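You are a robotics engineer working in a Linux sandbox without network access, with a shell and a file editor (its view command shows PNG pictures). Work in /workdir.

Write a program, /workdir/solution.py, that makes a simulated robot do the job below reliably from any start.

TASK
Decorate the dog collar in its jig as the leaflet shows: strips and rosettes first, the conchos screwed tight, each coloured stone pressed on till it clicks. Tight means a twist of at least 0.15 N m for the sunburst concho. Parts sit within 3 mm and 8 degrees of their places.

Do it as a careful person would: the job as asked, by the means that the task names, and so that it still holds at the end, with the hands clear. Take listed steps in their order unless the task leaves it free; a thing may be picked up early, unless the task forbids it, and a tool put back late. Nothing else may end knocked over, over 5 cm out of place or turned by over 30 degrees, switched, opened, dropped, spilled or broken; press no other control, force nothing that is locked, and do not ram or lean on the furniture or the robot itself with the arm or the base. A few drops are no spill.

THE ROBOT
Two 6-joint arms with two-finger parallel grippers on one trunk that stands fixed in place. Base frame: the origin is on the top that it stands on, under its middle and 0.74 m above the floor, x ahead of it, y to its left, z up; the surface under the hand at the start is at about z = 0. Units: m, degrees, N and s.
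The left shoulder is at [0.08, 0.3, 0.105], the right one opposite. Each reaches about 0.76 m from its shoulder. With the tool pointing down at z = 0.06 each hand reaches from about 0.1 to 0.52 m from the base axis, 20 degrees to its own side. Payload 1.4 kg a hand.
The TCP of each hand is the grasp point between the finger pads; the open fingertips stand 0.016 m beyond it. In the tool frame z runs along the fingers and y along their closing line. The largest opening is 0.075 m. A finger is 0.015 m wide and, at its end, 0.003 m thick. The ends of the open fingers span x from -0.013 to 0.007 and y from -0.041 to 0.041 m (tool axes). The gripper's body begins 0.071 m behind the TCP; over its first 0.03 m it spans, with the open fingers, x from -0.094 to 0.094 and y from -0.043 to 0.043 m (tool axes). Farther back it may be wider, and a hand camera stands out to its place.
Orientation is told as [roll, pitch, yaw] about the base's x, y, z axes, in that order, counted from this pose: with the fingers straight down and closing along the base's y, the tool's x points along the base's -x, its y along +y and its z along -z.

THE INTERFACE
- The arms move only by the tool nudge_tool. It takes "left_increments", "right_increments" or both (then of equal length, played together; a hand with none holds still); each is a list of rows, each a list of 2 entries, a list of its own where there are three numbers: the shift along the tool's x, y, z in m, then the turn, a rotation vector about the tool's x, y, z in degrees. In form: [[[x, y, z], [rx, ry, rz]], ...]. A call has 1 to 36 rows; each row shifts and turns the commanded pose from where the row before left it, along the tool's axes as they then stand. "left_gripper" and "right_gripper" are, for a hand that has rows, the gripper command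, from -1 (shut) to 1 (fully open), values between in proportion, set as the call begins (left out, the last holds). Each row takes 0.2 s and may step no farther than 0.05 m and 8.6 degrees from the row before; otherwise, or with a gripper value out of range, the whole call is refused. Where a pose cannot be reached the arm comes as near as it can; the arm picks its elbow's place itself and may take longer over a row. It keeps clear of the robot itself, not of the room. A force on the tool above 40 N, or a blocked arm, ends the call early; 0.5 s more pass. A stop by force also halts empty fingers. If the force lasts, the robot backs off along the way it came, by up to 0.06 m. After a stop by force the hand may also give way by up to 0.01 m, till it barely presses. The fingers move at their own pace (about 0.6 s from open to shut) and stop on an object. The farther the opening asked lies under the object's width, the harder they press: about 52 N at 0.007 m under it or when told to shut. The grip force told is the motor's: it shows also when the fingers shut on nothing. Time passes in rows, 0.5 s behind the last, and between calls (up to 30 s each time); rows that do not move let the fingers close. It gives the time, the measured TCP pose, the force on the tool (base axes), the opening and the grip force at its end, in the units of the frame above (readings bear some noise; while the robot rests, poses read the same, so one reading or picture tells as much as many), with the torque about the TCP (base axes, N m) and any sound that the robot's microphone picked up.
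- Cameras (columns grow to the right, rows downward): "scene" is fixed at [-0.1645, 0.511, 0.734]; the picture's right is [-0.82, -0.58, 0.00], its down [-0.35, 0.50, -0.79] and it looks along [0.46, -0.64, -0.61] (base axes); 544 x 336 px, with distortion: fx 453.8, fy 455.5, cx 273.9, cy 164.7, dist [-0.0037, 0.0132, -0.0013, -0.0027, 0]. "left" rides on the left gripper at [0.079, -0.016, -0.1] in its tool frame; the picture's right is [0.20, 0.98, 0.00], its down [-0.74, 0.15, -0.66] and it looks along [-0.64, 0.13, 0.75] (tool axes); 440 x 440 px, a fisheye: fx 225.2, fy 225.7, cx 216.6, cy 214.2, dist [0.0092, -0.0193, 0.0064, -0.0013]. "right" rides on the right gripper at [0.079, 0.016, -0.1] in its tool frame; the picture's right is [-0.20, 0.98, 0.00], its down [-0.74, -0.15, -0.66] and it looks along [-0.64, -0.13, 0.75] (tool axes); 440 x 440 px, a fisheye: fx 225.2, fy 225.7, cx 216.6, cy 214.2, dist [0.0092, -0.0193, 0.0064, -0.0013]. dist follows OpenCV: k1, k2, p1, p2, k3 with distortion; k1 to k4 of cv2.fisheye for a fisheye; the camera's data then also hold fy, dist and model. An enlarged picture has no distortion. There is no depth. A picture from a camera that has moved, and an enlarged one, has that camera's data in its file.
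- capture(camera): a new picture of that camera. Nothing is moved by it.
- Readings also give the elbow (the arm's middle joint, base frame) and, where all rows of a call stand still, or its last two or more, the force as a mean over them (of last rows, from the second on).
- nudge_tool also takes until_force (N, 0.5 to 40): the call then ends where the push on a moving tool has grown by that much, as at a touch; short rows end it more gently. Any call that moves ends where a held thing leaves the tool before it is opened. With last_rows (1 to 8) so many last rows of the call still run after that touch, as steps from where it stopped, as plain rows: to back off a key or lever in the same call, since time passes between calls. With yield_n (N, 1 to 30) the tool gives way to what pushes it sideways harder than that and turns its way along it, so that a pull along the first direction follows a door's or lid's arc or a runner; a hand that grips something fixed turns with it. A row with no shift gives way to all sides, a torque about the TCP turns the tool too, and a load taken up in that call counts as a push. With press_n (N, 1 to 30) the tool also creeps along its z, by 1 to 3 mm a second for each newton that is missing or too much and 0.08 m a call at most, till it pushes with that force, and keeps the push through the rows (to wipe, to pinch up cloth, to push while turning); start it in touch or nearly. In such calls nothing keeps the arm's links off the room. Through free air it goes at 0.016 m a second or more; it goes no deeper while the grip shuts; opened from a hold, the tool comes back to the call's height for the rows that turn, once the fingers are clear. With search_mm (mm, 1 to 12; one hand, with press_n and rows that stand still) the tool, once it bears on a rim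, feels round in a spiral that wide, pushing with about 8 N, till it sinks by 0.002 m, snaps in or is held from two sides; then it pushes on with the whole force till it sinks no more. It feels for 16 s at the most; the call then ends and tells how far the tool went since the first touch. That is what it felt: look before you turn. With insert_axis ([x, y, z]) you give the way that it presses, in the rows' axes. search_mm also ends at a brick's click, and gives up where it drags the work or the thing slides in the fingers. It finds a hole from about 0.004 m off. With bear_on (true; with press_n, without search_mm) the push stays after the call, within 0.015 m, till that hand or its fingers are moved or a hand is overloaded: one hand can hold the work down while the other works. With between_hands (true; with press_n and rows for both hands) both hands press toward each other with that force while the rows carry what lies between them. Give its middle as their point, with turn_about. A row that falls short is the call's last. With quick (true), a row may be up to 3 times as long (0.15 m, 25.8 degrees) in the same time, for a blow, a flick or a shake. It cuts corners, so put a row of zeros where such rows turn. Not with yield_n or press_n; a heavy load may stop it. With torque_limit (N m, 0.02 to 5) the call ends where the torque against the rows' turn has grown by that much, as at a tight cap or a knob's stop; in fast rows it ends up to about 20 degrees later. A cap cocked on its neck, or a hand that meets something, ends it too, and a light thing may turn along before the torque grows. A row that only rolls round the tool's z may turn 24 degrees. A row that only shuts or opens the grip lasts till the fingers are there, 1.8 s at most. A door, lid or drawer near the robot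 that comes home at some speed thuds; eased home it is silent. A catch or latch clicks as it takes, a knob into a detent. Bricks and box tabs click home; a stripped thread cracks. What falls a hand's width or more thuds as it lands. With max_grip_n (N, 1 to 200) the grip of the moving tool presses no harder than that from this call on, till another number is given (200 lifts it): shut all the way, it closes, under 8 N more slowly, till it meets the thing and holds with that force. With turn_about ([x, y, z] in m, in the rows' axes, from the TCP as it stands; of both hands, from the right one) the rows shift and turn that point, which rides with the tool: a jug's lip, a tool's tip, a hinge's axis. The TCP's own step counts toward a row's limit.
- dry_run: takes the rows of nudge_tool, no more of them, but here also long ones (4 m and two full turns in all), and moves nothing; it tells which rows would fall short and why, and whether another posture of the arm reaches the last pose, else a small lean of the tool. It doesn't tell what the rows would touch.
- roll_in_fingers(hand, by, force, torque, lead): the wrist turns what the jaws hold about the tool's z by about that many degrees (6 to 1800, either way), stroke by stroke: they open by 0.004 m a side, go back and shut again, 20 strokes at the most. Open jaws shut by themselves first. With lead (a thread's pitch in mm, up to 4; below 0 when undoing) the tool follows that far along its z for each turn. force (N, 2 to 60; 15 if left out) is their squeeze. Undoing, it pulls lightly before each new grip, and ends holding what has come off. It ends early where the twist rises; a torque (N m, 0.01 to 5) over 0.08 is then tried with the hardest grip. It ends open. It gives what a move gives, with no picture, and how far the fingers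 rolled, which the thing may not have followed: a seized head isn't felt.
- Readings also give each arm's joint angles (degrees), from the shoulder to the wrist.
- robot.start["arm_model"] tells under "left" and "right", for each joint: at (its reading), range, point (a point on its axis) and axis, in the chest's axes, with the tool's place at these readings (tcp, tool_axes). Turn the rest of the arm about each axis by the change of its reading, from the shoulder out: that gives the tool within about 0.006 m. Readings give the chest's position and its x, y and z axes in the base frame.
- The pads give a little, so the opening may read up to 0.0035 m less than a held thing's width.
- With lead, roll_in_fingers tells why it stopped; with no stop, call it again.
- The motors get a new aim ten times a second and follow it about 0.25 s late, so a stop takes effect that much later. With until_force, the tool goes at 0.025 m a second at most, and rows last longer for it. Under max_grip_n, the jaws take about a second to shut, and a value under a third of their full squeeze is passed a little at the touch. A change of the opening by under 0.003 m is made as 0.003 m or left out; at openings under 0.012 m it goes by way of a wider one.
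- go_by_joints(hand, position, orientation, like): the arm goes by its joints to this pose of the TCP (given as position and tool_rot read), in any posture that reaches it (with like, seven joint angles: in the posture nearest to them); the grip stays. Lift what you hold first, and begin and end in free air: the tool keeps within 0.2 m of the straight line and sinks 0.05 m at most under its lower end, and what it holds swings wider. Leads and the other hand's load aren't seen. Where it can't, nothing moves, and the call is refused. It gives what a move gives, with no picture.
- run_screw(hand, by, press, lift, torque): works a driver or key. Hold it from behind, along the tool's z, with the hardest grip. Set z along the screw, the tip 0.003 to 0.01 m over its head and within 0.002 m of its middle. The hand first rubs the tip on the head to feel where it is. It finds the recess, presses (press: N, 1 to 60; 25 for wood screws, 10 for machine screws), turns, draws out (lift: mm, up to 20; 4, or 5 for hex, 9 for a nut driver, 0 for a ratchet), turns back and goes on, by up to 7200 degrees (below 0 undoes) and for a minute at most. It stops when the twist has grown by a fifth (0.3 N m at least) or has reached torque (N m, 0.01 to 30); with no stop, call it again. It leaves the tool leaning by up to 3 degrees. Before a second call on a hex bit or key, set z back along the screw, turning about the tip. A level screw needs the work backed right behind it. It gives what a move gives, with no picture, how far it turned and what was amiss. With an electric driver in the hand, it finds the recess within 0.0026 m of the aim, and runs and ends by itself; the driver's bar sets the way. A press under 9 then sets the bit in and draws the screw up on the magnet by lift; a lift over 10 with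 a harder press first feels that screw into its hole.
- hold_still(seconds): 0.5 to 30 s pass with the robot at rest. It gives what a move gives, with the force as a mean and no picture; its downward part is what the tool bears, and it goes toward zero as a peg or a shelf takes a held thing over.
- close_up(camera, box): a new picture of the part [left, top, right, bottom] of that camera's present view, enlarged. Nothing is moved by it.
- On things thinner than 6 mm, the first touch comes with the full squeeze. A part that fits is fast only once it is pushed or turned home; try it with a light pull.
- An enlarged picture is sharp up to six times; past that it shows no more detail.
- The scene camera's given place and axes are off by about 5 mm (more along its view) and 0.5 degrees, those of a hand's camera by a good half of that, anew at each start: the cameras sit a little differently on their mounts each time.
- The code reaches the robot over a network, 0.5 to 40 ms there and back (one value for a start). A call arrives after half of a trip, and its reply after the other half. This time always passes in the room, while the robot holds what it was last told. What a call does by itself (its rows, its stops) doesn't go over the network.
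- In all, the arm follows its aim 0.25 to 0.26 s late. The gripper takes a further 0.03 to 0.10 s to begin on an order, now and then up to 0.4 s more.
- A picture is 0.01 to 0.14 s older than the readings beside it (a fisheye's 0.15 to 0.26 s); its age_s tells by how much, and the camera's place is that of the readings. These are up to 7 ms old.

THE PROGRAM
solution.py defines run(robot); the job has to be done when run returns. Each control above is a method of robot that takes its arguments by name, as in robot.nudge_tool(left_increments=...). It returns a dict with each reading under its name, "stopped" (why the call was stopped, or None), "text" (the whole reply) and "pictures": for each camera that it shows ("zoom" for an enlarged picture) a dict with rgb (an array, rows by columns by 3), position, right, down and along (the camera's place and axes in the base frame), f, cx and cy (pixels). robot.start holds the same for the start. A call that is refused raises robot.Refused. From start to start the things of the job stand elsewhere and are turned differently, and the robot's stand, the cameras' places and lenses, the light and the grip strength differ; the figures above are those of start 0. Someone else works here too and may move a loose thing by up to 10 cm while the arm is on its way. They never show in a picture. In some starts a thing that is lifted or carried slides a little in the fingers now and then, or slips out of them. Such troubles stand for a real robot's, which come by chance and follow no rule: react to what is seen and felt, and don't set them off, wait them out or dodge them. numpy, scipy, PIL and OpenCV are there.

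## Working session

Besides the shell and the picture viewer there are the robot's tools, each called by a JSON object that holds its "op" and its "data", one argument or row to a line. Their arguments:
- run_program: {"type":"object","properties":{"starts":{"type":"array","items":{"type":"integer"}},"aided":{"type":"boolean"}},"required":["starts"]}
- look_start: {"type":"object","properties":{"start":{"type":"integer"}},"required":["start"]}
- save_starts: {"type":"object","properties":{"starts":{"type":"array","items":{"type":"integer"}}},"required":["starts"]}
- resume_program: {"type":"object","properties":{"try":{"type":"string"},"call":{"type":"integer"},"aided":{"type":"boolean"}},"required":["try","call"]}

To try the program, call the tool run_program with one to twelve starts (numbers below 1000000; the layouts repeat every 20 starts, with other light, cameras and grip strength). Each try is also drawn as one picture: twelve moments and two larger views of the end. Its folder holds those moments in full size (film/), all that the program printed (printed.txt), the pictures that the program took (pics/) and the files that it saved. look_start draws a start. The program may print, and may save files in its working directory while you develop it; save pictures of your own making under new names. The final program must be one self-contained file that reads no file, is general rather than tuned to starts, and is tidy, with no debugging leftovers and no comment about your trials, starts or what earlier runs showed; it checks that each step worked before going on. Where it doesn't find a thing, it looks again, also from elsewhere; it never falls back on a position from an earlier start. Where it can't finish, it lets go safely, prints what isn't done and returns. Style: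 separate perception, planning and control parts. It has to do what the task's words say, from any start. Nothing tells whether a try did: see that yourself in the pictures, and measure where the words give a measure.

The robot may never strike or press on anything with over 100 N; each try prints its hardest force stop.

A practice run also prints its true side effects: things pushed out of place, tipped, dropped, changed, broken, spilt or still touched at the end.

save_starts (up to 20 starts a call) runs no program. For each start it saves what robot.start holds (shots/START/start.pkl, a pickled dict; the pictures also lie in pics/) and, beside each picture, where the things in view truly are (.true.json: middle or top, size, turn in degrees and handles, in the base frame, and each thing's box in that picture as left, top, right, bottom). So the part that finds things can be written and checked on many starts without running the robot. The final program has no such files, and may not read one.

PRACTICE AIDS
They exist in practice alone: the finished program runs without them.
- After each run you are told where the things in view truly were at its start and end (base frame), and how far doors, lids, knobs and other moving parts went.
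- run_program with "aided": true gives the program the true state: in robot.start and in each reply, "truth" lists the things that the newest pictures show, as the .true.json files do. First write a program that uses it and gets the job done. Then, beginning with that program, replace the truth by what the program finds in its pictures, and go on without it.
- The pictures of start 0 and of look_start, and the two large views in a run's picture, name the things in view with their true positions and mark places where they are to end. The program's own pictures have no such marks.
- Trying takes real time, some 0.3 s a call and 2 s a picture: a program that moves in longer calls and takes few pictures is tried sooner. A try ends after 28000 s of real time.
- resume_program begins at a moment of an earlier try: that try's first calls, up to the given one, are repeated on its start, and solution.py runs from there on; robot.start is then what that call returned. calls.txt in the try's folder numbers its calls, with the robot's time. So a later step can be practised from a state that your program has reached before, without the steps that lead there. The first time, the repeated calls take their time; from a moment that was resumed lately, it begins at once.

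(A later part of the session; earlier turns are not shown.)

```bash
cd /workdir; cat src/d_parts.py
```

```text
# --------------------------------------------------------------------------------------
# Finding the parts
# --------------------------------------------------------------------------------------

@dataclass(eq=False)
class Part:
    """A part and its pose; misses lists the hands and poses whose grasps at it failed."""

    shape: object
    frame: np.ndarray
    misses: list = field(default_factory=list)

    @property
    def middle(self):
        return apply(self.frame, self.shape.HEIGHT / 2 * UP)

    @property
    def tilt(self):
        return angle_between(self.frame[:3, 2], UP)

    @property
    def solid(self):
        return self.shape.solid.moved(self.frame)

    @property
    def close_up(self):
        """The ball that an enlarged picture of the part has to show."""
        return self.middle, self.shape.SPAN + 12 * MM

    @property
    def spine(self):
        """Points of its underside along its length, no nearer its ends than its sides."""
        return apply(self.frame, np.outer(np.linspace(-1, 1, 21), [0, self.shape.SPAN - self.shape.RADIUS, 0]))

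    def local(self, eye, up):
        return apply(inverse(self.frame), eye), up @ self.frame[:3, :3]

    def edges(self, eye, up):
        return self.shape.edges(*self.local(eye, up)).moved(self.frame)


def name_colours(features, names):
    """For each pixel's features, the index of the nearest of these colours of the palette."""
    palette = colour_features([PALETTE[name] for name in names])
    return np.linalg.norm((features[..., None, :] - palette) * [0.45, 1, 0.6], axis=-1).argmin(-1)


class TopView:
    """The wide picture of a look laid flat on the table, with each cell's colour named."""

    SPACING, LEVEL, RANGE = 2 * MM, 12 * MM, 0.34
    GRID = level_grid((-0.15, 0.32), (-0.45, 0.37), SPACING, LEVEL)
    GROUND = colour_features(Bench.paint(GRID))
    # For each kind of part: its colours, half the width and length of the patch that they
    # fill, and the least score of such a patch.
    PATCHES = {"strip": (["black"], 10 * MM, 40 * MM, 0.45),
               "rosette": (["red", "teal"], 15 * MM, 15 * MM, 0.55),
               "concho": (["silver", "white"], 11 * MM, 11 * MM, 0.5),
               "stone": (["red", "blue", "white", "silver", "brass"], 6 * MM, 6 * MM, 0.3)}

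    def __init__(self, look, nearest_x):
        self.look, picture = look, look.pictures[0]
        self.shown = self.shows(self.GRID)
        view = colour_features(picture.sample(picture.project(look.local(self.GRID))))
        view -= np.median((view - self.GROUND)[self.shown], axis=0)
        self.colours = np.array(list(PALETTE))[name_colours(view, PALETTE)]
        pale = np.isin(self.colours, ["white", "silver"]) & self.shown
        gaudy = np.isin(self.colours, ["red", "blue", "teal"])
        self.free = (self.shown & (self.GRID[..., 0] > nearest_x) & (gaudy | ~self.fittings())
                     & ~(pale & self.sheets(pale))
                     & (gaudy | (self.colours == "black") | self.stands_out(view)))

    def shows(self, points):
        look, picture = self.look, self.look.pictures[0]
        shown = (picture.shows(picture.project(look.local(points)))
                 & (np.linalg.norm(points - look.eye, axis=-1) < self.RANGE))
        shown[shown] = ~look.hidden(points[shown], 3 * MM)
        return shown

    def fittings(self):
        """The cells that show the jig's rim, the buckle, a pin or a post."""
        strap = (Bench.TROUGH[0], (-0.24, Bench.BUCKLE[1][0]))
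        fixed = within(self.GRID, Bench.JIG, 4 * MM) & ~within(self.GRID, strap, -3 * MM)
        for y in Collar.PINS + Collar.POSTS:
            ray = np.array([0, y, 0.019]) - self.look.eye
            cell = self.look.eye + ray * (self.LEVEL - self.look.eye[2]) / ray[2]
            fixed |= np.linalg.norm(self.GRID - cell, axis=-1) < 7 * MM
        return fixed

    def sheets(self, pale):
        """The pale areas that are too wide for a part: the leaflet, or a glare."""
        share = cv2.blur((pale | ~self.shown).astype(np.float32), (19, 19))
        return cv2.dilate(((share > 0.8) & pale).astype(np.uint8), np.ones((25, 25))) > 0

    def stands_out(self, view):
        """The cells that differ from the ground about them more than shade and glare do."""
        excess = np.clip(128 + 40 * (view - self.GROUND), 0, 255).astype(np.uint8)
        nearest = distance_transform_edt(~self.shown, return_distances=False, return_indices=True)
        ground = cv2.medianBlur(excess[tuple(nearest)], 25)
        return np.linalg.norm((excess / 40 - ground / 40) * [0.7, 1, 0.7], axis=-1) > 0.3

    def cover(self, part):
        """Leaves out the cells that show a known part."""
        near = ((np.linalg.norm(self.GRID - part.middle, axis=-1) < part.shape.SPAN + 0.04)
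                & np.isin(self.colours, self.PATCHES[part.shape.name][0]))
        self.free[near] &= ~part.solid.hides(self.look.eye, 2 * self.GRID[near] - self.look.eye,
                                             2 * MM)

    def blobs(self):
        """The patches that could be parts, the largest kind first: kind, place and yaw."""
        def mean(mask, kernel):
            return cv2.filter2D(mask.astype(np.float32), -1, kernel / np.float32(kernel.sum()),
                                borderType=cv2.BORDER_CONSTANT)

        def from_line(offsets, half, yaw):
            offsets = np.abs(offsets @ rotation(yaw * UP))
            return np.hypot(offsets[..., 0], np.maximum(offsets[..., 1] - half, 0))

        found = []
        for kind, (colours, width, length, least) in self.PATCHES.items():
            coloured = np.isin(self.colours, colours) & self.free
            span = (-length - 14 * MM, length + 15 * MM)
            cells, scores = level_grid(span, span, self.SPACING, 0), []
            yaws = np.arange(-90, 90, 10) * DEG if length > width else [0.0]
            for yaw in yaws:
                outside = from_line(cells, length - width, yaw) - width
                inside, around = outside < 0.1 * MM, np.abs(outside - 8.5 * MM) < 2 * MM
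                clutter = mean(coloured, around) / np.maximum(mean(self.shown, around), 0.1)
                scores.append((mean(coloured, inside) - 1.5 * clutter)
                              * (mean(self.shown, inside) > 0.9))
            score, best = np.max(scores, axis=0), np.argmax(scores, axis=0)
            while score.max() > least:
                at = np.unravel_index(score.argmax(), score.shape)
                place, yaw = self.GRID[at], yaws[best[at]]
                for _ in range(3):
                    patch = from_line(self.GRID - place, length - width, yaw) < width + 6 * MM
                    place = self.GRID[patch & coloured].mean(0)
                found.append((kind, place, yaw))
                score[from_line(self.GRID - place, 2 * (length - width), yaw) < 2.4 * width] = 0
                score[at] = 0
                self.free &= ~patch
        return found


def colour_at(look, points, names):
    """Which of the named colours the sharpest picture shows at these points; the last if none."""
    seen = np.array(list(PALETTE))[name_colours(look.features(points), PALETTE)]
    best = max(names[:-1], key=lambda name: (seen == name).sum())
    return best if (seen == best).mean() > 0.15 else names[-1]


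def is_brass(look, points):
    _, warmth, redness = np.median(look.features(points), axis=0)
    return warmth > 0.55 and redness < 0.6


def is_fluted(look, part):
    """Whether a concho's wall, if it shines, shows the stripes that no plain bright edge has."""
    wall = part.shape.lit_wall(*part.local(look.eye, look.up))
    if len(wall) < 8:
        return True
    left, middle, right = (look.features(apply(part.frame, wall @ rotation(turn * DEG * UP)))[:, 0]
                           for turn in (-8, 0, 8))
    return np.median(np.abs(left + right - 2 * middle)) > 0.07


def face_fits(look, part):
    """Whether the part turns a face to the camera that bears it out: a stone's by its colour."""
    rise = unit(apply(inverse(part.frame), look.eye))[2]
    if part.shape.name == "concho":
        return abs(rise) > 0.55 or is_fluted(look, part)
    if part.shape.name != "stone":
        return abs(rise) > 0.25
    if rise < -0.4:
        return is_brass(look, apply(part.frame, circle(1.2 * MM, 0.0, 12)))
    dome = apply(part.frame, circle(3 * MM, 11.5 * MM, 24))
    return rise < 0.2 or (colour_at(look, dome, Stone.COLOURS) == part.shape.colour
                          and not is_brass(look, dome))


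def fit_part(look, part, covariance, reaches):
    """The part as the look shows it, sought from its given pose, and the fit."""
    fit = fit_edges([look], partial(part.edges, up=look.up), part.middle, covariance,
                    np.array(reaches) * MM)
    return Part(part.shape, fit.motion @ part.frame), fit


def best_fit(look, parts, covariance, reaches):
    """The best of the fits from these poses, and from the turns that their patterns ask for."""
    starts = [Part(part.shape, part.frame @ pose(axes=rotation(share * part.shape.period * UP)))
              for part in parts
              for share in ((0, -1 / 3, 1 / 3) if 0 < part.shape.period < np.pi else (0,))]
    return max((fit_part(look, start, covariance, reaches) for start in starts),
               key=lambda found: found[1].score * (1.0 if face_fits(look, found[0]) else 0.5))


def identify(look, kind, place, yaw):
    """The part of that kind near the place, however it lies; None if there is none."""
    disc = place + np.vstack([circle(radius * MM, 0, 3 * radius) for radius in range(1, 8)])
    shape = {"strip": Strip, "concho": Concho,
             "rosette": lambda: Rosette(colour_at(look, disc, ("red", "teal"))),
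             "stone": lambda: Stone(colour_at(look, disc, Stone.COLOURS))}[kind]()

    def starts(tilts, shifts):
        turns = [rotation(yaw * UP) @ rotation(tilt * DEG * axis)
                 for tilt, count in tilts for axis in circle(1.0, 0.0, count, np.pi / 2)]
        return [Part(shape, pose(place + shift, turn) @ pose(-shape.HEIGHT / 2 * UP))
                for turn, shift in product(turns, shifts)]

    if kind == "strip":
        shifts = np.outer([0, -5, 5, -11, 11, -17, 17], rotation(yaw * UP)[:, 1]) * MM
        rounds = [starts([(0, 1)], shifts[:3]), starts([(0, 1), (10, 4), (32, 2)], shifts)]
    else:
        tilts = {"stone": [(35, 6), (90, 10), (145, 6), (180, 1)], "rosette": [(20, 4)],
                 "concho": [(30, 6), (65, 8), (90, 12), (115, 8), (150, 4), (180, 1)]}[kind]
        rounds = [starts([(0, 1)], [np.zeros(3)]),
                  starts([(0, 1)], circle(3 * MM, 0, 4)) + starts(tilts, [np.zeros(3)])]
    doubt, best = spread(4 * MM, [8 * DEG, 8 * DEG, 12 * DEG]), []
    for parts in rounds:
        part, fit = best_fit(look, best + parts, doubt, (5, 3.5, 2.5, 1.5, 1, 0.6, 0.4))
        best = [part]
        if fit.support > 0.78 and face_fits(look, part):
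            break
    identify.fit = fit
    return part if fit.score > 0.42 and face_fits(look, part) else None


def farther_by_size(look, part):
    """How much farther from the camera the part seems by its size in the picture."""
    sized, fit = fit_part(look, part, spread(2 * MM, 0.3 * DEG), (1.5, 1, 0.6, 0.4, 0.3))
    return (sized.middle - part.middle) @ unit(part.middle - look.eye) * (fit.support > 0.3)


def along_sight(look, part, farther):
    return Part(part.shape, shifted(part.frame, farther * unit(part.middle - look.eye)))


def find_held(look, held):
    """The part in the fingers anew; the look and the part's pose are in the tool's frame.

    A stone's outline tells little of its tilt and depth. The tilt is kept unless it has
    slid; the depth comes from its size and from its lying midway between the pads.
    """
    stone, sight = held.shape.name == "stone", unit(held.middle - look.eye)
    doubt, fine = spread(0.8 * MM, [1.5 * DEG, 2 * DEG, 3 * DEG]), (1, 0.6, 0.4, 0.3)
    if stone:
        doubt, fine = spread(1.5 * MM, 0.5 * DEG), (1, 0.8, 0.8)
        doubt[:3, :3] -= 0.999 * (1.5 * MM) ** 2 * np.outer(sight, sight)
    found, fit = best_fit(look, [held], doubt, (3, 2, *fine))
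    find_held.info = ["firm", fit.support, twist_of(found.frame @ inverse(held.frame), held.middle)]
    if fit.support < 0.55 or np.linalg.norm(found.middle - held.middle) > 2 * MM:
        slides = product((0, -4 * MM, 4 * MM), (0, 3 * MM), (0, -0.3, 0.3))
        starts = [Part(held.shape, motion(np.array([x, 0, z, 0, turn, 0]), held.middle) @ held.frame)
                  for x, z, turn in slides]
        doubt = spread([1.5 * MM, 0.7 * MM, 2 * MM], [1.5 * DEG, 10 * DEG, 3 * DEG])
        slid, other = best_fit(look, starts, doubt, (4, 2.5, 1.5, *fine))
        find_held.info += ["slid", other.support, twist_of(slid.frame @ inverse(held.frame), held.middle)]
        plain_to_see = (np.linalg.norm(np.cross(slid.middle - held.middle, sight)) > 1 * MM
                        or angle_between(slid.frame[:3, 2], held.frame[:3, 2]) > 7 * DEG)
        if other.support > fit.support + 0.1 and (plain_to_see or not stone):
            found, fit = slid, other
    if stone:
        cues = [farther_by_size(look, found), -found.middle[1] / unit(found.middle - look.eye)[1]]
        found = along_sight(look, found, 0.7 * np.clip(cues, -4 * MM, 4 * MM).mean())
    return found if fit.support > 0.3 else None


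class Scene:
    """What is known to lie where: the loose parts, the collar and its filled seats."""

    TABLE = Hull.box((-1, 1), (-1, 1), 0.0)
    ALIKE = {"stone": ["concho"], "concho": ["stone"]}

    def __init__(self, nearest_x):
        self.nearest_x, self.seats = nearest_x, leaflet_steps()
        self.bench, self.collar = Bench(), Collar()
        self.collar_pose = np.eye(4)
        self.loose, self.filled = [], []

    @property
    def open_seats(self):
        return [seat for seat in self.seats if seat not in self.filled]

    def seated(self, seat):
        return Part(seat.shape, self.collar_pose @ seat.frame)

    def is_on(self, part, seat):
        """Whether the part sits over the seat's pin, at whatever depth."""
        offset = inverse(self.seated(seat).frame) @ part.frame
        askew = part.shape.name == "strip" and abs(wrapped(yaw_of(offset), np.pi)) > 4 * DEG
        return (np.linalg.norm(offset[:2, 3]) < 2.2 * MM and part.tilt < 10 * DEG and not askew
                and part.frame[2, 3] < seat.entry - 0.5 * MM)

    def has_room(self, part):
        """Whether the part can lie there: its middle is inside no floor and no fastened part."""
        solids = self.floors() + [placed.solid for placed in self.placed()]
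        return all(solid.distance(part.middle[None])[0] > -1 * MM for solid in solids)

    def next_for(self, seat):
        """The loose parts of which one is to be taken next for the seat.

        First come those in its way, then one that is on its pin, then any that may suit it.
        """
        solid = self.seated(seat).solid
        suiting = [part for part in self.loose if seat.takes(part.shape)
                   or part.shape.name == seat.shape.name == "stone" and part.tilt > 100 * DEG]
        begun = [part for part in suiting if self.is_on(part, seat)]
        in_the_way = [part for part in self.loose if part not in begun and len(part.misses) < 4
                      and solid.distance(part.spine).min() < part.shape.RADIUS + 12 * MM]
        return in_the_way or begun or suiting

    def note(self, part):
        """Takes the part for a loose one, instead of any like it that was thought to lie there."""
        self.loose = [other for other in self.loose if other.shape.name != part.shape.name
                      or np.linalg.norm(other.middle - part.middle) > part.shape.RADIUS] + [part]
        return part

    def placed(self):
        return [self.seated(seat) for seat in self.filled]

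    def floors(self):
        return [self.TABLE] + self.bench.floors

    def solids(self, without=None, pins=True):
        spikes = self.bench.spikes + [pin.solid.moved(self.collar_pose)
                                      for pin in self.collar.pins if pins]
        return self.floors() + spikes + [part.solid for part in self.loose + self.placed()
                                         if part is not without]

    def on_collar(self, edges, eye, covers):
        """Edges of the collar at their place on the bench, but for those that seats' parts hide."""
        edges = edges.moved(self.collar_pose)
        for seat in covers:
            edges = edges[~self.seated(seat).solid.hides(eye, edges.points, 0.2 * MM)]
        return edges

    def landmarks(self, eye):
        """The bench's edges, and the pins as near their usual places as the collar must be."""
        along = self.collar_pose[1, 3]
        pins = self.on_collar(self.collar.pin_edges(eye), eye, self.filled)
        return self.bench.edges(eye) + pins.moved(pose([0, np.clip(along, -MM, MM) - along, 0]))

    def find_collar(self, look, y):
        """Notes how the collar, which is loose in the jig, lies about y.

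        Its stitches repeat, so the pins and the parts on them tell first which is which.
        """
        eye, known = look.eye, self.collar_pose
        near = [seat for seat in self.filled if abs(seat.y - y) < 0.11]
        stitches = self.collar.stitches[np.abs(self.collar.stitches.points[:, 1] - y) < 0.05]
        stitches = self.on_collar(stitches, eye, near)
        pins = self.on_collar(self.collar.pin_edges(eye), eye, self.filled)
        outlines = [self.on_collar(seat.shape.outline(apply(inverse(seat.frame), eye))
                                   .moved(seat.frame), eye, near[index + 1:])
                    for index, seat in enumerate(near) if seat.shape.name != "rosette"]
        marks = Edges.join([pins, stitches[np.abs(stitches.along[:, 1]) > 0.5], *outlines])

        def fit_from(start, edges, shift, reaches):
            fit = fit_edges([look], lambda _: edges.moved(start), np.array([0, y, Collar.TOP]),
                            spread(shift, 0.4 * DEG), np.array(reaches) * MM)
            return fit.support, fit.motion @ start

        _, rough = max((fit_from(start, marks, [1 * MM, 2 * MM, 1 * MM], (3, 2, 1.2, 0.8, 0.6))
                        for start in (np.eye(4), inverse(known))), key=lambda tried: tried[0])
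        support, fine = max((fit_from(shifted(rough, [0, phase * MM, 0]), stitches + pins, 0.7 * MM,
                                      (1, 0.6, 0.4, 0.3, 0.2)) for phase in (0, -1.3, 1.3)),
                            key=lambda tried: tried[0])
        self.find_info = twist_of(fine @ inverse(rough), np.array([0, y, Collar.TOP]))
        if support > 0.3:
            self.collar_pose = fine @ known
        return support

    def find_on(self, look, seat):
        """The part that the look shows on the seat's pin, or None."""
        part, doubt = self.seated(seat), spread([seat.shape.PLAY, seat.shape.PLAY, 2 * MM], 2 * DEG)
        starts = [Part(part.shape, shifted(part.frame, rise * UP)) for rise in (0, 3 * MM)]
        part, fit = best_fit(look, starts, doubt, (3, 2, 1, 0.5, 0.3, 0.2))
        self.find_on_fit = fit
        return part if fit.support > 0.42 and self.is_on(part, seat) else None

    def find_threaded(self, look, part):
        """A concho or stone that was left on its pin, as the look shows it there; else None."""
        for seat in self.open_seats:
            if seat.base and seat.shape.name == part.shape.name and self.is_on(part, seat):
                self.find_collar(look, seat.y)
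                found = self.find_on(look, seat)
                return found and Part(part.shape, found.frame)
        return None

    def rest(self, look, part):
        """The part, moved along the line of sight onto the thing that it lies on."""
        shape = part.shape
        rise = np.hypot(shape.RADIUS * part.frame[2, 0], shape.SPAN * part.frame[2, 1])
        flat = part.tilt < np.pi / 2 and rise < 1.5 * MM
        if flat:
            upright = rotation_vector(turn_onto(part.frame[:3, 2], UP))
            part = Part(shape, motion(np.r_[0, 0, 0, upright], part.middle) @ part.frame)
        corners = part.solid.corners
        core = np.vstack([part.middle + 0.7 * (corners - part.middle), part.middle])
        lowest = corners[corners[:, 2].argmin()]
        feet = part.spine if flat else lowest[None]
        ray = (part.middle - look.eye) / (part.middle - look.eye)[2]

        def misfit(solid):
            shift = ray * (solid.top - lowest[2])
            afloat = max(0.0, solid.distance(feet + shift).min())
            sunk = max(0.0, *(-floor.distance(core + shift).min() for floor in self.floors()))
            return 2 * afloat + 2 * sunk + 0.3 * abs(shift[2])

        under = min(self.solids(), key=misfit)
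        if misfit(under) > 4 * MM:
            return part
        part = Part(shape, shifted(part.frame, ray * (under.top - lowest[2])))
        tilt = 0.2 * DEG if flat else 2 * DEG
        doubt = spread([1.5 * MM, 1.5 * MM, 0.05 * MM], [tilt, tilt, 3 * DEG])
        part = fit_part(look, part, doubt, (1.5, 0.8, 0.5, 0.3, 0.2))[0]
        if flat and Bench.height(part.middle, 0.03) == 0:
            # Away from the bench's edges the camera's height is less sure.
            farther = farther_by_size(look, part)
            part = along_sight(look, part, farther - np.clip(farther, -2.2 * MM, 1.5 * MM))
        return part

    def discover(self, look, kind, place, yaw):
        """Notes the part that the look's last picture shows at the place, if there is one."""
        tries = [(look, name) for name in (kind, *self.ALIKE.get(kind, ()))]
        if kind == "stone" and within(place, Bench.JIG, 0.025) and not within(place, Bench.JIG, -5 * MM):
            jig = Hull.box(*Bench.JIG), inverse(look.camera)
            tries.insert(1, (Look(look.pictures, look.camera, look.blockers + [jig]), kind))
        for view, name in tries:
            part = identify(view, name, place, yaw)
            part = part and self.rest(view, part)
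            if part and self.has_room(part):
                return self.note(part)
        return None

    def refresh(self, look, part):
        """Finds a loose part anew in a look that enlarges it; forgets it if it is gone."""
        self.loose.remove(part)
        found, fit = fit_part(look, part, spread(3 * MM, 5 * DEG), (4, 2.5, 1.5, 1, 0.6, 0.4, 0.3))
        found = self.find_threaded(look, part) or (
            fit.support > 0.7 and face_fits(look, found) and self.rest(look, found))
        if not (found and self.has_room(found)):
            found = self.discover(look, part.shape.name, part.middle, yaw_of(part.frame))
            if found is None or found.shape.name != part.shape.name:
                return False
            self.loose.remove(found)
        part.shape, part.frame = found.shape, found.frame
        self.loose.append(part)
        return True

    def update(self, look, enlarge, sure=None):
        """Takes in a wide picture; enlarge(point, radius) adds a closer one to the look."""
        view = TopView(look, self.nearest_x)
        for part in self.placed():
            view.cover(part)
        blobs = view.blobs()
        beyond = np.array([2 * place - look.eye for _, place, _ in blobs]).reshape(-1, 3)
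        for part in [part for part in self.loose if part is not sure]:
            missing = not part.solid.hides(look.eye, beyond, 1 * MM).any()
            if part in self.loose and missing and view.shows(part.solid.corners).all():
                self.refresh(enlarge(*part.close_up), part)
        for (kind, place, yaw), far in zip(blobs, beyond):
            if not any(part.solid.hides(look.eye, far[None], 3 * MM)[0] for part in self.loose):
                self.discover(enlarge(place, 0.065 if kind == "strip" else 0.03), kind, place, yaw)
```

```bash
cd /workdir; cat src/e_plan.py
```

```text
# ======================================================================================
# Planning
# ======================================================================================

def cheapest(options, further_cost, limit):
    """The (cost, option) that costs least with its further cost, which is found only at need.

    further_cost(option, allowance) gives that cost and the option as it is to be told.
    """
    best = (limit, None)
    for cost, option in sorted(options, key=lambda pair: pair[0]):
        if cost >= best[0]:
            break
        more, option = further_cost(option, best[0] - cost)
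        if cost + more < best[0]:
            best = (cost + more, option)
    return best


def tool_axes(yaw, pitch=0.0, roll=0.0):
    """Fingers down, turned about the vertical, then about the closing line and across it."""
    return rotation(yaw * UP) @ rotation([0, pitch, 0]) @ rotation([roll, 0, 0]) @ TOOL_DOWN


def tool_yaw(tool):
    return yaw_of(tool @ pose(axes=TOOL_DOWN))


def is_near(tool, other, angle):
    """Whether the one pose is about over the other and turned from it by less than the angle."""
    step = difference(tool, other)
    return np.linalg.norm(step[:2]) < 0.015 and np.linalg.norm(step[3:]) < angle


def between_pads(held):
    """The part as the pads will hold it: midway between them and square to them."""
    frame, across = held.frame, np.array([0.0, 1.0, 0.0])
    square = turn_onto(frame[:3, 2], frame[:3, 2] * (1 - across))
    if held.shape.name == "strip":
        square = turn_onto(frame[:3, 0], across * np.sign(frame[1, 0]))
    twist = np.r_[-held.middle * across, rotation_vector(square)]
    return Part(held.shape, motion(twist, held.middle) @ frame, held.misses)


@dataclass
class Grasp:
    """A way to take a part; grip is the part's pose in the tool's frame."""

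    hand: object
    part: Part
    grip: np.ndarray
    opening: float

    @property
    def tool(self):
        return self.part.frame @ inverse(self.grip)


class Planner:
    """Chooses grasps, places and routes that the arms reach and that keep clear of things.

    A cost of 1 is a small drawback, one of 10 as bad as putting a part down in between.
    """

    CRUISE, LANE, SPARE = 0.075, 0.09, 5 * MM
    # A part is seated at no more tilt in the fingers; a straighter elbow holds the tool badly.
    MOST_TILT, STRAIGHT_ELBOW = 12 * DEG, 58 * DEG
    PITCHES = np.array([0, 6, -6, 12, -12, 20, -20, 28, -28, 35, -35, 40, -40, 44, -44]) * DEG
    # The leaflets lean back behind the board; nothing of them stands before this plane.
    LEAFLET = (np.array([0.24, 0.0, 0.0]), unit([-1.0, 0.0, 0.58]))
    # How far the fingertips reach past the middle of a part's wall, the best first.
    DEPTHS = {"stone": (0.6, -0.2, -1.0), "concho": (0.8, -0.2, -1.2),
              "rosette": (2.0, 1.2, 0.6), "strip": (1.5, 1.0, 0.6)}

    def __init__(self, scene, hands):
        self.scene, self.hands = scene, hands
        self.working, self.balked = hands[0], []

    # ---- what a pose costs

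    def heading(self, hand, point):
        return unit((point - apply(hand.model.base, hand.chain.points[0])) * [1, 1, 0])

    def span(self, hand, point):
        """How far the point lies from the arm's foot."""
        return np.linalg.norm(apply(inverse(hand.model.base), point)[:2] - hand.chain.points[0, :2])

    def crowding(self, hand, joints):
        """The cost of coming near the leaflets, the other hand and the robot's own body."""
        tool, told = hand.model.tool(joints), hand.chain.forward(joints)
        wrist = apply(tool, Gripper.WRIST)
        bulk = np.vstack([apply(tool, np.vstack([Gripper.PALM, Gripper.CAMERA, Gripper.TIP * UP])),
                          wrist + 0.08 * self.heading(hand, wrist)])
        leaflet = ((bulk - self.LEAFLET[0]) @ self.LEAFLET[1]).min()
        idle = next(other for other in self.hands if other is not hand)
        aside = self.parking(idle) if idle is self.working else idle.tool
        other = Gripper.BODY.distance(apply(inverse(aside), bulk)).min()
        foot = hand.chain.points[0, :2]
        palm = apply(told, Gripper.skin(0.04))[:, :2]
        lens = apply(told, hand.model.mount[:3, 3])[:2]
        body = min(np.linalg.norm(palm[:-1] - foot, axis=1).min() - 0.052,
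                   np.linalg.norm(lens - foot) - 0.09, np.linalg.norm(palm, axis=1).min() - 0.055)
        lacks = [(6 * MM - leaflet) / (5 * MM), (0.05 - other) / (6 * MM), (5 * MM - body) / (2 * MM)]
        return (np.maximum(lacks, 0.0) ** 2).sum()

    def reach_cost(self, hand, tool, rise):
        """The cost of the arm's postures from this pose to one that much higher."""
        joints = hand.model.joints_for(tool)
        above = None if joints is None else hand.model.joints_for(shifted(tool, rise * UP), joints)
        margin = -1 if above is None else min(hand.chain.margin(joints), hand.chain.margin(above))
        if margin < 1.5 * DEG:
            return np.inf
        balks = sum(owner is hand and is_near(tool, goal, 30 * DEG) for owner, goal in self.balked)
        stretch = max(0.0, self.STRAIGHT_ELBOW - joints[2]) / (7 * DEG)
        return max(0.0, 2 - margin / (3 * DEG)) + stretch ** 2 + self.crowding(hand, joints) + 6 * balks

    def touch_cost(self, tool, openings, solids):
        """The cost of the hand's coming near these low things; above them it may come nearer."""
        points = apply(tool, np.vstack([Gripper.skin(opening) for opening in openings]))
        points = points[points[:, 2] < 0.04]
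        both = np.vstack([points, points + 3 * MM * UP])
        gaps = np.min([solid.distance(both) for solid in solids], axis=0) / MM
        return 8 * max(0.0, 0.3 - gaps.min()) + 0.6 * max(0.0, 3.3 - gaps[len(points):].min()) ** 2

    def snag_cost(self, grasp, solids):
        """The cost of a thing's lying so close under the part that the fingers may shut on it."""
        low = shifted(grasp.tool, -1.5 * MM * UP)
        wide, shut = (apply(low, Gripper.skin(opening))
                      for opening in (grasp.opening, 2 * grasp.part.shape.RADIUS))
        return 8 * any(solid.distance(shut).min() < 0 < solid.distance(wide).min() for solid in solids)

    def handicap(self, hand, seat):
        """The cost of this hand's working at the seat: of a long reach and of short strokes."""
        cost = 20 * max(0.0, self.span(hand, seat.frame[:3, 3]) - 0.40)
        if seat.shape.name == "concho":
            first, last = self.sweep(hand, self.usual_grip(seat.shape), seat) or (0.0, 0.0)
            cost += 4 * max(0.0, 150 * DEG / max(first - last, 15 * DEG) - 1)
        return cost

    def hiding_cost(self, hand, tool, part, solids):
        """The cost of things' standing between the hand's camera and the part."""
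        eye = apply(tool, hand.model.mount[:3, 3])
        points = part.middle + circle(0.7 * part.shape.RADIUS, 2 * MM, 8)
        hidden = [solid.hides(eye, points, 0.0) for solid in solids if solid.top > points[0, 2]]
        return 25 * np.any(hidden, axis=0).mean() ** 2 if hidden else 0.0

    def solids_near(self, point, **which):
        return [solid for solid in self.scene.solids(**which) if solid.distance(point[None])[0] < 0.15]

    # ---- grasps

    def grip_for(self, shape, axes, depth, offset=0.0, along=0.0):
        """The pose in the tool's frame of a part whose axes there are given."""
        lower_edge = max(0.0, shape.RADIUS * abs(axes[1, 2]) - shape.WAIST + 1.5 * MM)
        point = np.array([offset, 0, Gripper.TIP - depth * MM - lower_edge])
        return pose(point, axes) @ pose([0, -along, -shape.WAIST])

    def usual_grip(self, shape):
        turn = rotation(np.pi / 2 * UP) if shape.name == "strip" else np.eye(3)
        return self.grip_for(shape, TOOL_DOWN @ turn, self.DEPTHS[shape.name][0])

    def approaches(self, hand, part, seat_yaws):
        """The tool's orientations that grip the part by its wall, each with its own cost.

        The hand can be at the part's seat with these yaws; the less it has to turn, the better.
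        """
        axis, strip = part.frame[:3, 2], part.shape.name == "strip"
        across = part.frame[:3, 0] if strip else np.cross(UP, axis)
        first = np.arctan2(-across[0], across[1]) if strip or np.linalg.norm(across) > 0.1 else 0.0
        for yaw in wrapped(first + np.arange(0, 360, 180 if strip else 15) * DEG):
            aligned = np.arctan2(axis @ rotation(yaw * UP)[:, 0], axis[2])
            turn = (min(np.abs(wrapped(seat_yaws - yaw)), default=0.0)
                    + 0.3 * abs(wrapped(yaw - tool_yaw(hand.tool))))
            rolls = (0, -0.1, 0.1) + (-0.25, 0.25, -0.4, 0.4) * strip
            for pitch, roll in product([*self.PITCHES, np.clip(aligned, -0.7, 0.7)], rolls):
                axes = tool_axes(yaw, pitch, roll)
                skew, tilt = abs(axes[:, 1] @ axis), abs(wrapped(aligned - pitch))
                if skew > (0.4 if strip else 0.2):
                    continue
                cost = (0.5 * (pitch / (20 * DEG)) ** 2 + 100 * skew ** 2 + 5 * abs(roll)
                        + 0.3 * (yaw / (90 * DEG)) ** 2 + turn)
                if len(seat_yaws) and tilt < self.MOST_TILT:
                    cost += 1.5 * (tilt / self.MOST_TILT) ** 2
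                else:
                    cost += 10 + tilt / (20 * DEG) + max(0.0, tilt - 70 * DEG) / (3 * DEG)
                cost += sum(1 + 3 * (owner is hand and np.trace(missed[:3, :3].T @ axes) > 2.85)
                            for owner, missed in part.misses)
                yield cost, axes

    def grips(self, hand, part, axes):
        """The grasps at this orientation, each with its own cost."""
        shape, strip = part.shape, part.shape.name == "strip"
        shifts = ([(0, along * MM) for along in (0, -8, 8, -16, 16, -24, 24)] if strip
                  else [(offset * MM, 0) for offset in (0, -2.5, 2.5)])
        for (rank, depth), (offset, along), (narrow, spare) in product(
                enumerate(self.DEPTHS[shape.name]), shifts, ((0, 10 * MM), (0.8, 6 * MM))):
            grip = self.grip_for(shape, axes.T @ part.frame[:3, :3], depth, offset, along)
            grasp = Grasp(hand, part, grip, 2 * shape.RADIUS + spare)
            again = sum(np.linalg.norm((missed - grasp.tool)[:3, 3]) < 4 * MM
                        for _, missed in part.misses if strip)
            yield 0.8 * rank + abs(offset) / (2.5 * MM) + abs(along) / (25 * MM) + narrow + 2 * again, grasp

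    def is_over(self, grasp, angle):
        """Whether the working hand already hovers where the grasp needs it."""
        return grasp.hand is self.working and is_near(grasp.tool, grasp.hand.tool, angle)

    def grasp(self, seat, inertia=0.0):
        """The best grasp at a known part that is next for the seat, or None.

        inertia is the cost of any grasp for which the working hand has to go elsewhere.
        """
        options, usual = [], self.usual_grip(seat.shape)
        parts = self.scene.next_for(seat)
        begun = any(self.scene.is_on(part, seat) for part in parts)
        solids = {part: self.solids_near(part.middle, without=part) for part in parts}
        for hand in self.hands:
            yaws = np.array([tool_yaw(self.holding(usual, seat, yaw, seat.height))
                             for _, yaw in self.seatings(hand, usual, seat)])
            handicap = min(self.handicap(hand, seat), np.inf if begun else 5)
            for part in solids:
                far = self.span(hand, part.middle)
                way = np.linalg.norm(part.middle - hand.tool[:3, 3]) + abs(part.middle[1] - seat.y)
                common = handicap + 2 * way + 20 * max(0.0, far - 0.36) + 50 * max(0.0, far - 0.48)
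                options += [(common + cost, (hand, part, axes))
                            for cost, axes in self.approaches(hand, part, yaws) if far < 0.56]

        def fingers_cost(grasp, _):
            near, openings = solids[grasp.part], (grasp.opening, 2 * grasp.part.shape.RADIUS)
            return self.touch_cost(grasp.tool, openings, near) + self.snag_cost(grasp, near), grasp

        def further_cost(option, allowance):
            hand, part, axes = option
            tool = pose(part.middle - (Gripper.TIP + 2 * MM) * axes[:, 2], axes)
            reach = self.reach_cost(hand, tool, part.shape.HEIGHT + 5 * MM)
            if reach < allowance and seat.base:
                reach += self.hiding_cost(hand, tool, part, solids[part])
            grasps = [(reach + cost + inertia * (not self.is_over(grasp, 30 * DEG)), grasp)
                      for cost, grasp in (self.grips(*option) if reach < allowance else ())]
            cost, grasp = cheapest(grasps, fingers_cost, allowance)
            return (np.inf, None) if grasp is None else (cost, grasp)

        self.last_cost, grasp = cheapest(options, further_cost, 120)
        return grasp

    # ---- places

    def holding(self, grip, seat, yaw, height):
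        """The tool's pose that holds the part over the seat, turned by yaw from its own turn."""
        place = self.scene.seated(seat).frame
        return place @ pose((height - seat.height) * UP, rotation(yaw * UP)) @ inverse(grip)

    def seatings(self, hand, grip, seat):
        """The part's yaws on the seat that the hand can hold, with their costs, anticlockwise."""
        shape = seat.shape
        if angle_between(grip[:3, 2], -UP) > self.MOST_TILT + 4 * DEG:
            return []
        level = self.holding(grip, seat, 0.0, seat.height)
        ahead = yaw_of(pose(axes=turn_onto([1, 0, 0], self.heading(hand, level[:3, 3]))))
        step = shape.period if shape.name in ("strip", "rosette") else 15 * DEG
        middle = np.round((ahead - tool_yaw(level)) / step)
        solids, found = self.solids_near(level[:3, 3]), []
        for yaw in (middle + np.arange(-np.ceil(2 / step), np.ceil(2 / step) + 1)) * step:
            tool = self.holding(grip, seat, yaw, seat.height + 1 * MM)
            cost = self.reach_cost(hand, tool, seat.entry - seat.height + 5 * MM)
            cost += self.touch_cost(tool, (2 * shape.RADIUS + self.SPARE,), solids)
            if cost < 25 and abs(yaw + tool_yaw(level) - ahead) < 2.2:
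                found.append((cost, yaw))
        return found

    def seating(self, hand, seat):
        """The yaw at which to set the held part on its seat, or None."""
        grip = hand.held.frame
        if seat.shape.name == "concho":
            sweep = self.sweep(hand, grip, seat)
            return sweep and sweep[0]

        def turning(yaw):
            turn = tool_yaw(self.holding(grip, seat, yaw, seat.height))
            return abs(wrapped(turn - tool_yaw(hand.tool))) + 0.3 * abs(turn)

        found = [(cost + turning(yaw), yaw) for cost, yaw in self.seatings(hand, grip, seat)]
        return min(found)[1] if found else None

    def sweep(self, hand, grip, seat):
        """The first and last yaw of the longest clockwise stroke about the seat, or None."""
        runs = []
        for cost, yaw in self.seatings(hand, grip, seat):
            if cost < 3:
                joined = runs and yaw - runs[-1][0] < 16 * DEG
                runs.append((yaw, runs[-1][1] if joined else yaw))
        return max(runs, key=lambda run: run[0] - run[1], default=None)

    def resting_place(self, hand, seat):
        """The tool's pose that sets the held part down, as upright as may be, for the seat."""
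        held, scene = hand.held, self.scene
        usual = self.usual_grip(held.shape)
        takers = [other for other in self.hands
                  if self.seatings(other, self.usual_grip(seat.shape), seat)] or self.hands
        on_board = level_grid((0.08, 0.16), (-0.24, 0.23), 0.02, Bench.BOARD[2]).reshape(-1, 3)
        beside = level_grid((0.08, 0.16), (0.03, 0.09), 0.02, 0.0).reshape(-1, 3)
        spots = np.vstack([on_board, beside + [0, Bench.BOARD[1][1], 0],
                           beside * [1, -1, 1] + [0, Bench.BOARD[1][0], 0]])
        length = np.outer(np.linspace(-1, 1, 9), [0, held.shape.SPAN - held.shape.RADIUS, 0])
        turns = []
        for turn, pitch in product(np.arange(-180, 180, 22.5) * DEG, self.PITCHES):
            axes = tool_axes(tool_yaw(hand.tool) + turn, pitch)
            part = Part(held.shape, pose(axes=axes) @ held.frame)
            if held.shape.name != "strip" or abs(part.frame[1, 1]) > 0.9:
                cost = part.tilt / (6 * DEG) + 0.5 * (pitch / (20 * DEG)) ** 2 + 0.5 * abs(turn)
                turns.append((cost, (axes, part)))
        least = min(cost for cost, _ in turns)
        turns = [(cost - least, turn) for cost, turn in turns]

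        def crowded(spot):
            room = min(solid.distance(spot + length + 3 * MM * UP).min() for solid in scene.solids()
                       if solid.top > spot[2] + 1 * MM) - held.shape.RADIUS
            return (max(0.0, 0.02 - room) / (5 * MM)) ** 2

        def best_turn(spot, allowance):
            solids = self.solids_near(spot)
            taking = min(self.reach_cost(taker, shifted(pose(axes=rotation(yaw * UP)) @ inverse(usual), spot),
                                         0.03) for taker in takers for yaw in (0, np.pi))

            def cost_of(turn, _):
                axes, part = turn
                under = np.r_[part.middle[:2], part.solid.corners[:, 2].min()]
                tool = pose(spot - under, axes)
                cost = self.touch_cost(shifted(tool, 1 * MM * UP), (2 * held.shape.RADIUS + self.SPARE,),
                                       solids)
                return cost + self.reach_cost(hand, tool, 0.02), tool

            cost, tool = cheapest(turns, cost_of, allowance - taking)
            return (np.inf, None) if tool is None else (cost + taking, tool)

        options = [(crowded(spot) + 3 * np.linalg.norm(spot - hand.tool[:3, 3]) + abs(spot[1] - seat.y),
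                    spot) for spot in spots]
        self.last_cost, tool = cheapest(options, best_turn, 40)
        return tool

    # ---- routes and views

    def reachable(self, hand, tool):
        """The pose, leant outward as far as the arm needs to reach it; None if that fails."""
        axis = np.cross(self.heading(hand, tool[:3, 3]), UP)
        for lean in np.arange(0, 45, 3) * DEG:
            leant = pose(tool[:3, 3], rotation(lean * axis) @ tool[:3, :3])
            joints = hand.model.joints_for(leant)
            if joints is not None and hand.chain.margin(joints) > 1 * DEG:
                return leant
        return None

    def route(self, hand, goal):
        """The poses by way of which the hand goes to the goal; None if it can't."""
        def raised(tool):
            return shifted(tool, max(0.0, self.CRUISE - tool[2, 3]) * UP)

        def in_lane(tool):
            place = np.r_[self.LANE, raised(tool)[1:3, 3]]
            swing = turn_onto(self.heading(hand, tool[:3, 3]), self.heading(hand, place))
            return pose(place, swing @ rotation(tool_yaw(tool) * UP) @ TOOL_DOWN)

        def cost_of(tools, _):
            tools = [self.reachable(hand, tool) for tool in tools]
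            if any(tool is None for tool in tools):
                return np.inf, None
            postures = [hand.joints]
            for tool in tools:
                postures += hand.chain.ramp(postures[-1], hand.model.joints_for(tool))
            return max(self.crowding(hand, joints) for joints in postures), tools

        start = hand.tool
        options = [(0.5 * len(lanes), [raised(start), *map(in_lane, lanes), raised(goal), goal])
                   for lanes in ((), (start,), (goal,), (start, goal))]
        if is_near(goal, start, 20 * DEG):
            options.append((-0.1, [goal]))
        return cheapest(options, cost_of, np.inf)[1]

    def views(self, round_number):
        """Hands and poses from which all of the table is seen; each round looks from elsewhere."""
        aside, nearer = ((0, 0), (0.045, 0.025), (-0.035, -0.02), (0.02, 0.05))[round_number % 4]
        places = ([(0.13, y) for y in (-0.275, -0.165, -0.055, 0.055, 0.165, 0.275)]
                  + [(0.035, y) for y in (0.24, 0.08, -0.08, -0.24)])
        for x, y in places:
            tool = pose([x - nearer, y + aside, 0.15], tool_axes(0.0, -3 * DEG))
            hand = self.hands[int(apply(inverse(self.hands[0].model.base), tool[:3, 3])[1] > 0)]
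            for yaw in (0.0, 60 * DEG, -60 * DEG):
                view = self.reachable(hand, tool @ pose(axes=rotation(yaw * UP)))
                if view is not None and self.crowding(hand, hand.model.joints_for(view)) < 6:
                    yield hand, view
                    break

    def parking(self, hand):
        place = apply(hand.model.base, np.r_[0.25, 1.2 * hand.chain.points[0, 1], 0.14])
        return pose([place[0], np.clip(place[1], -0.37, 0.47), 0.14], TOOL_DOWN)
```

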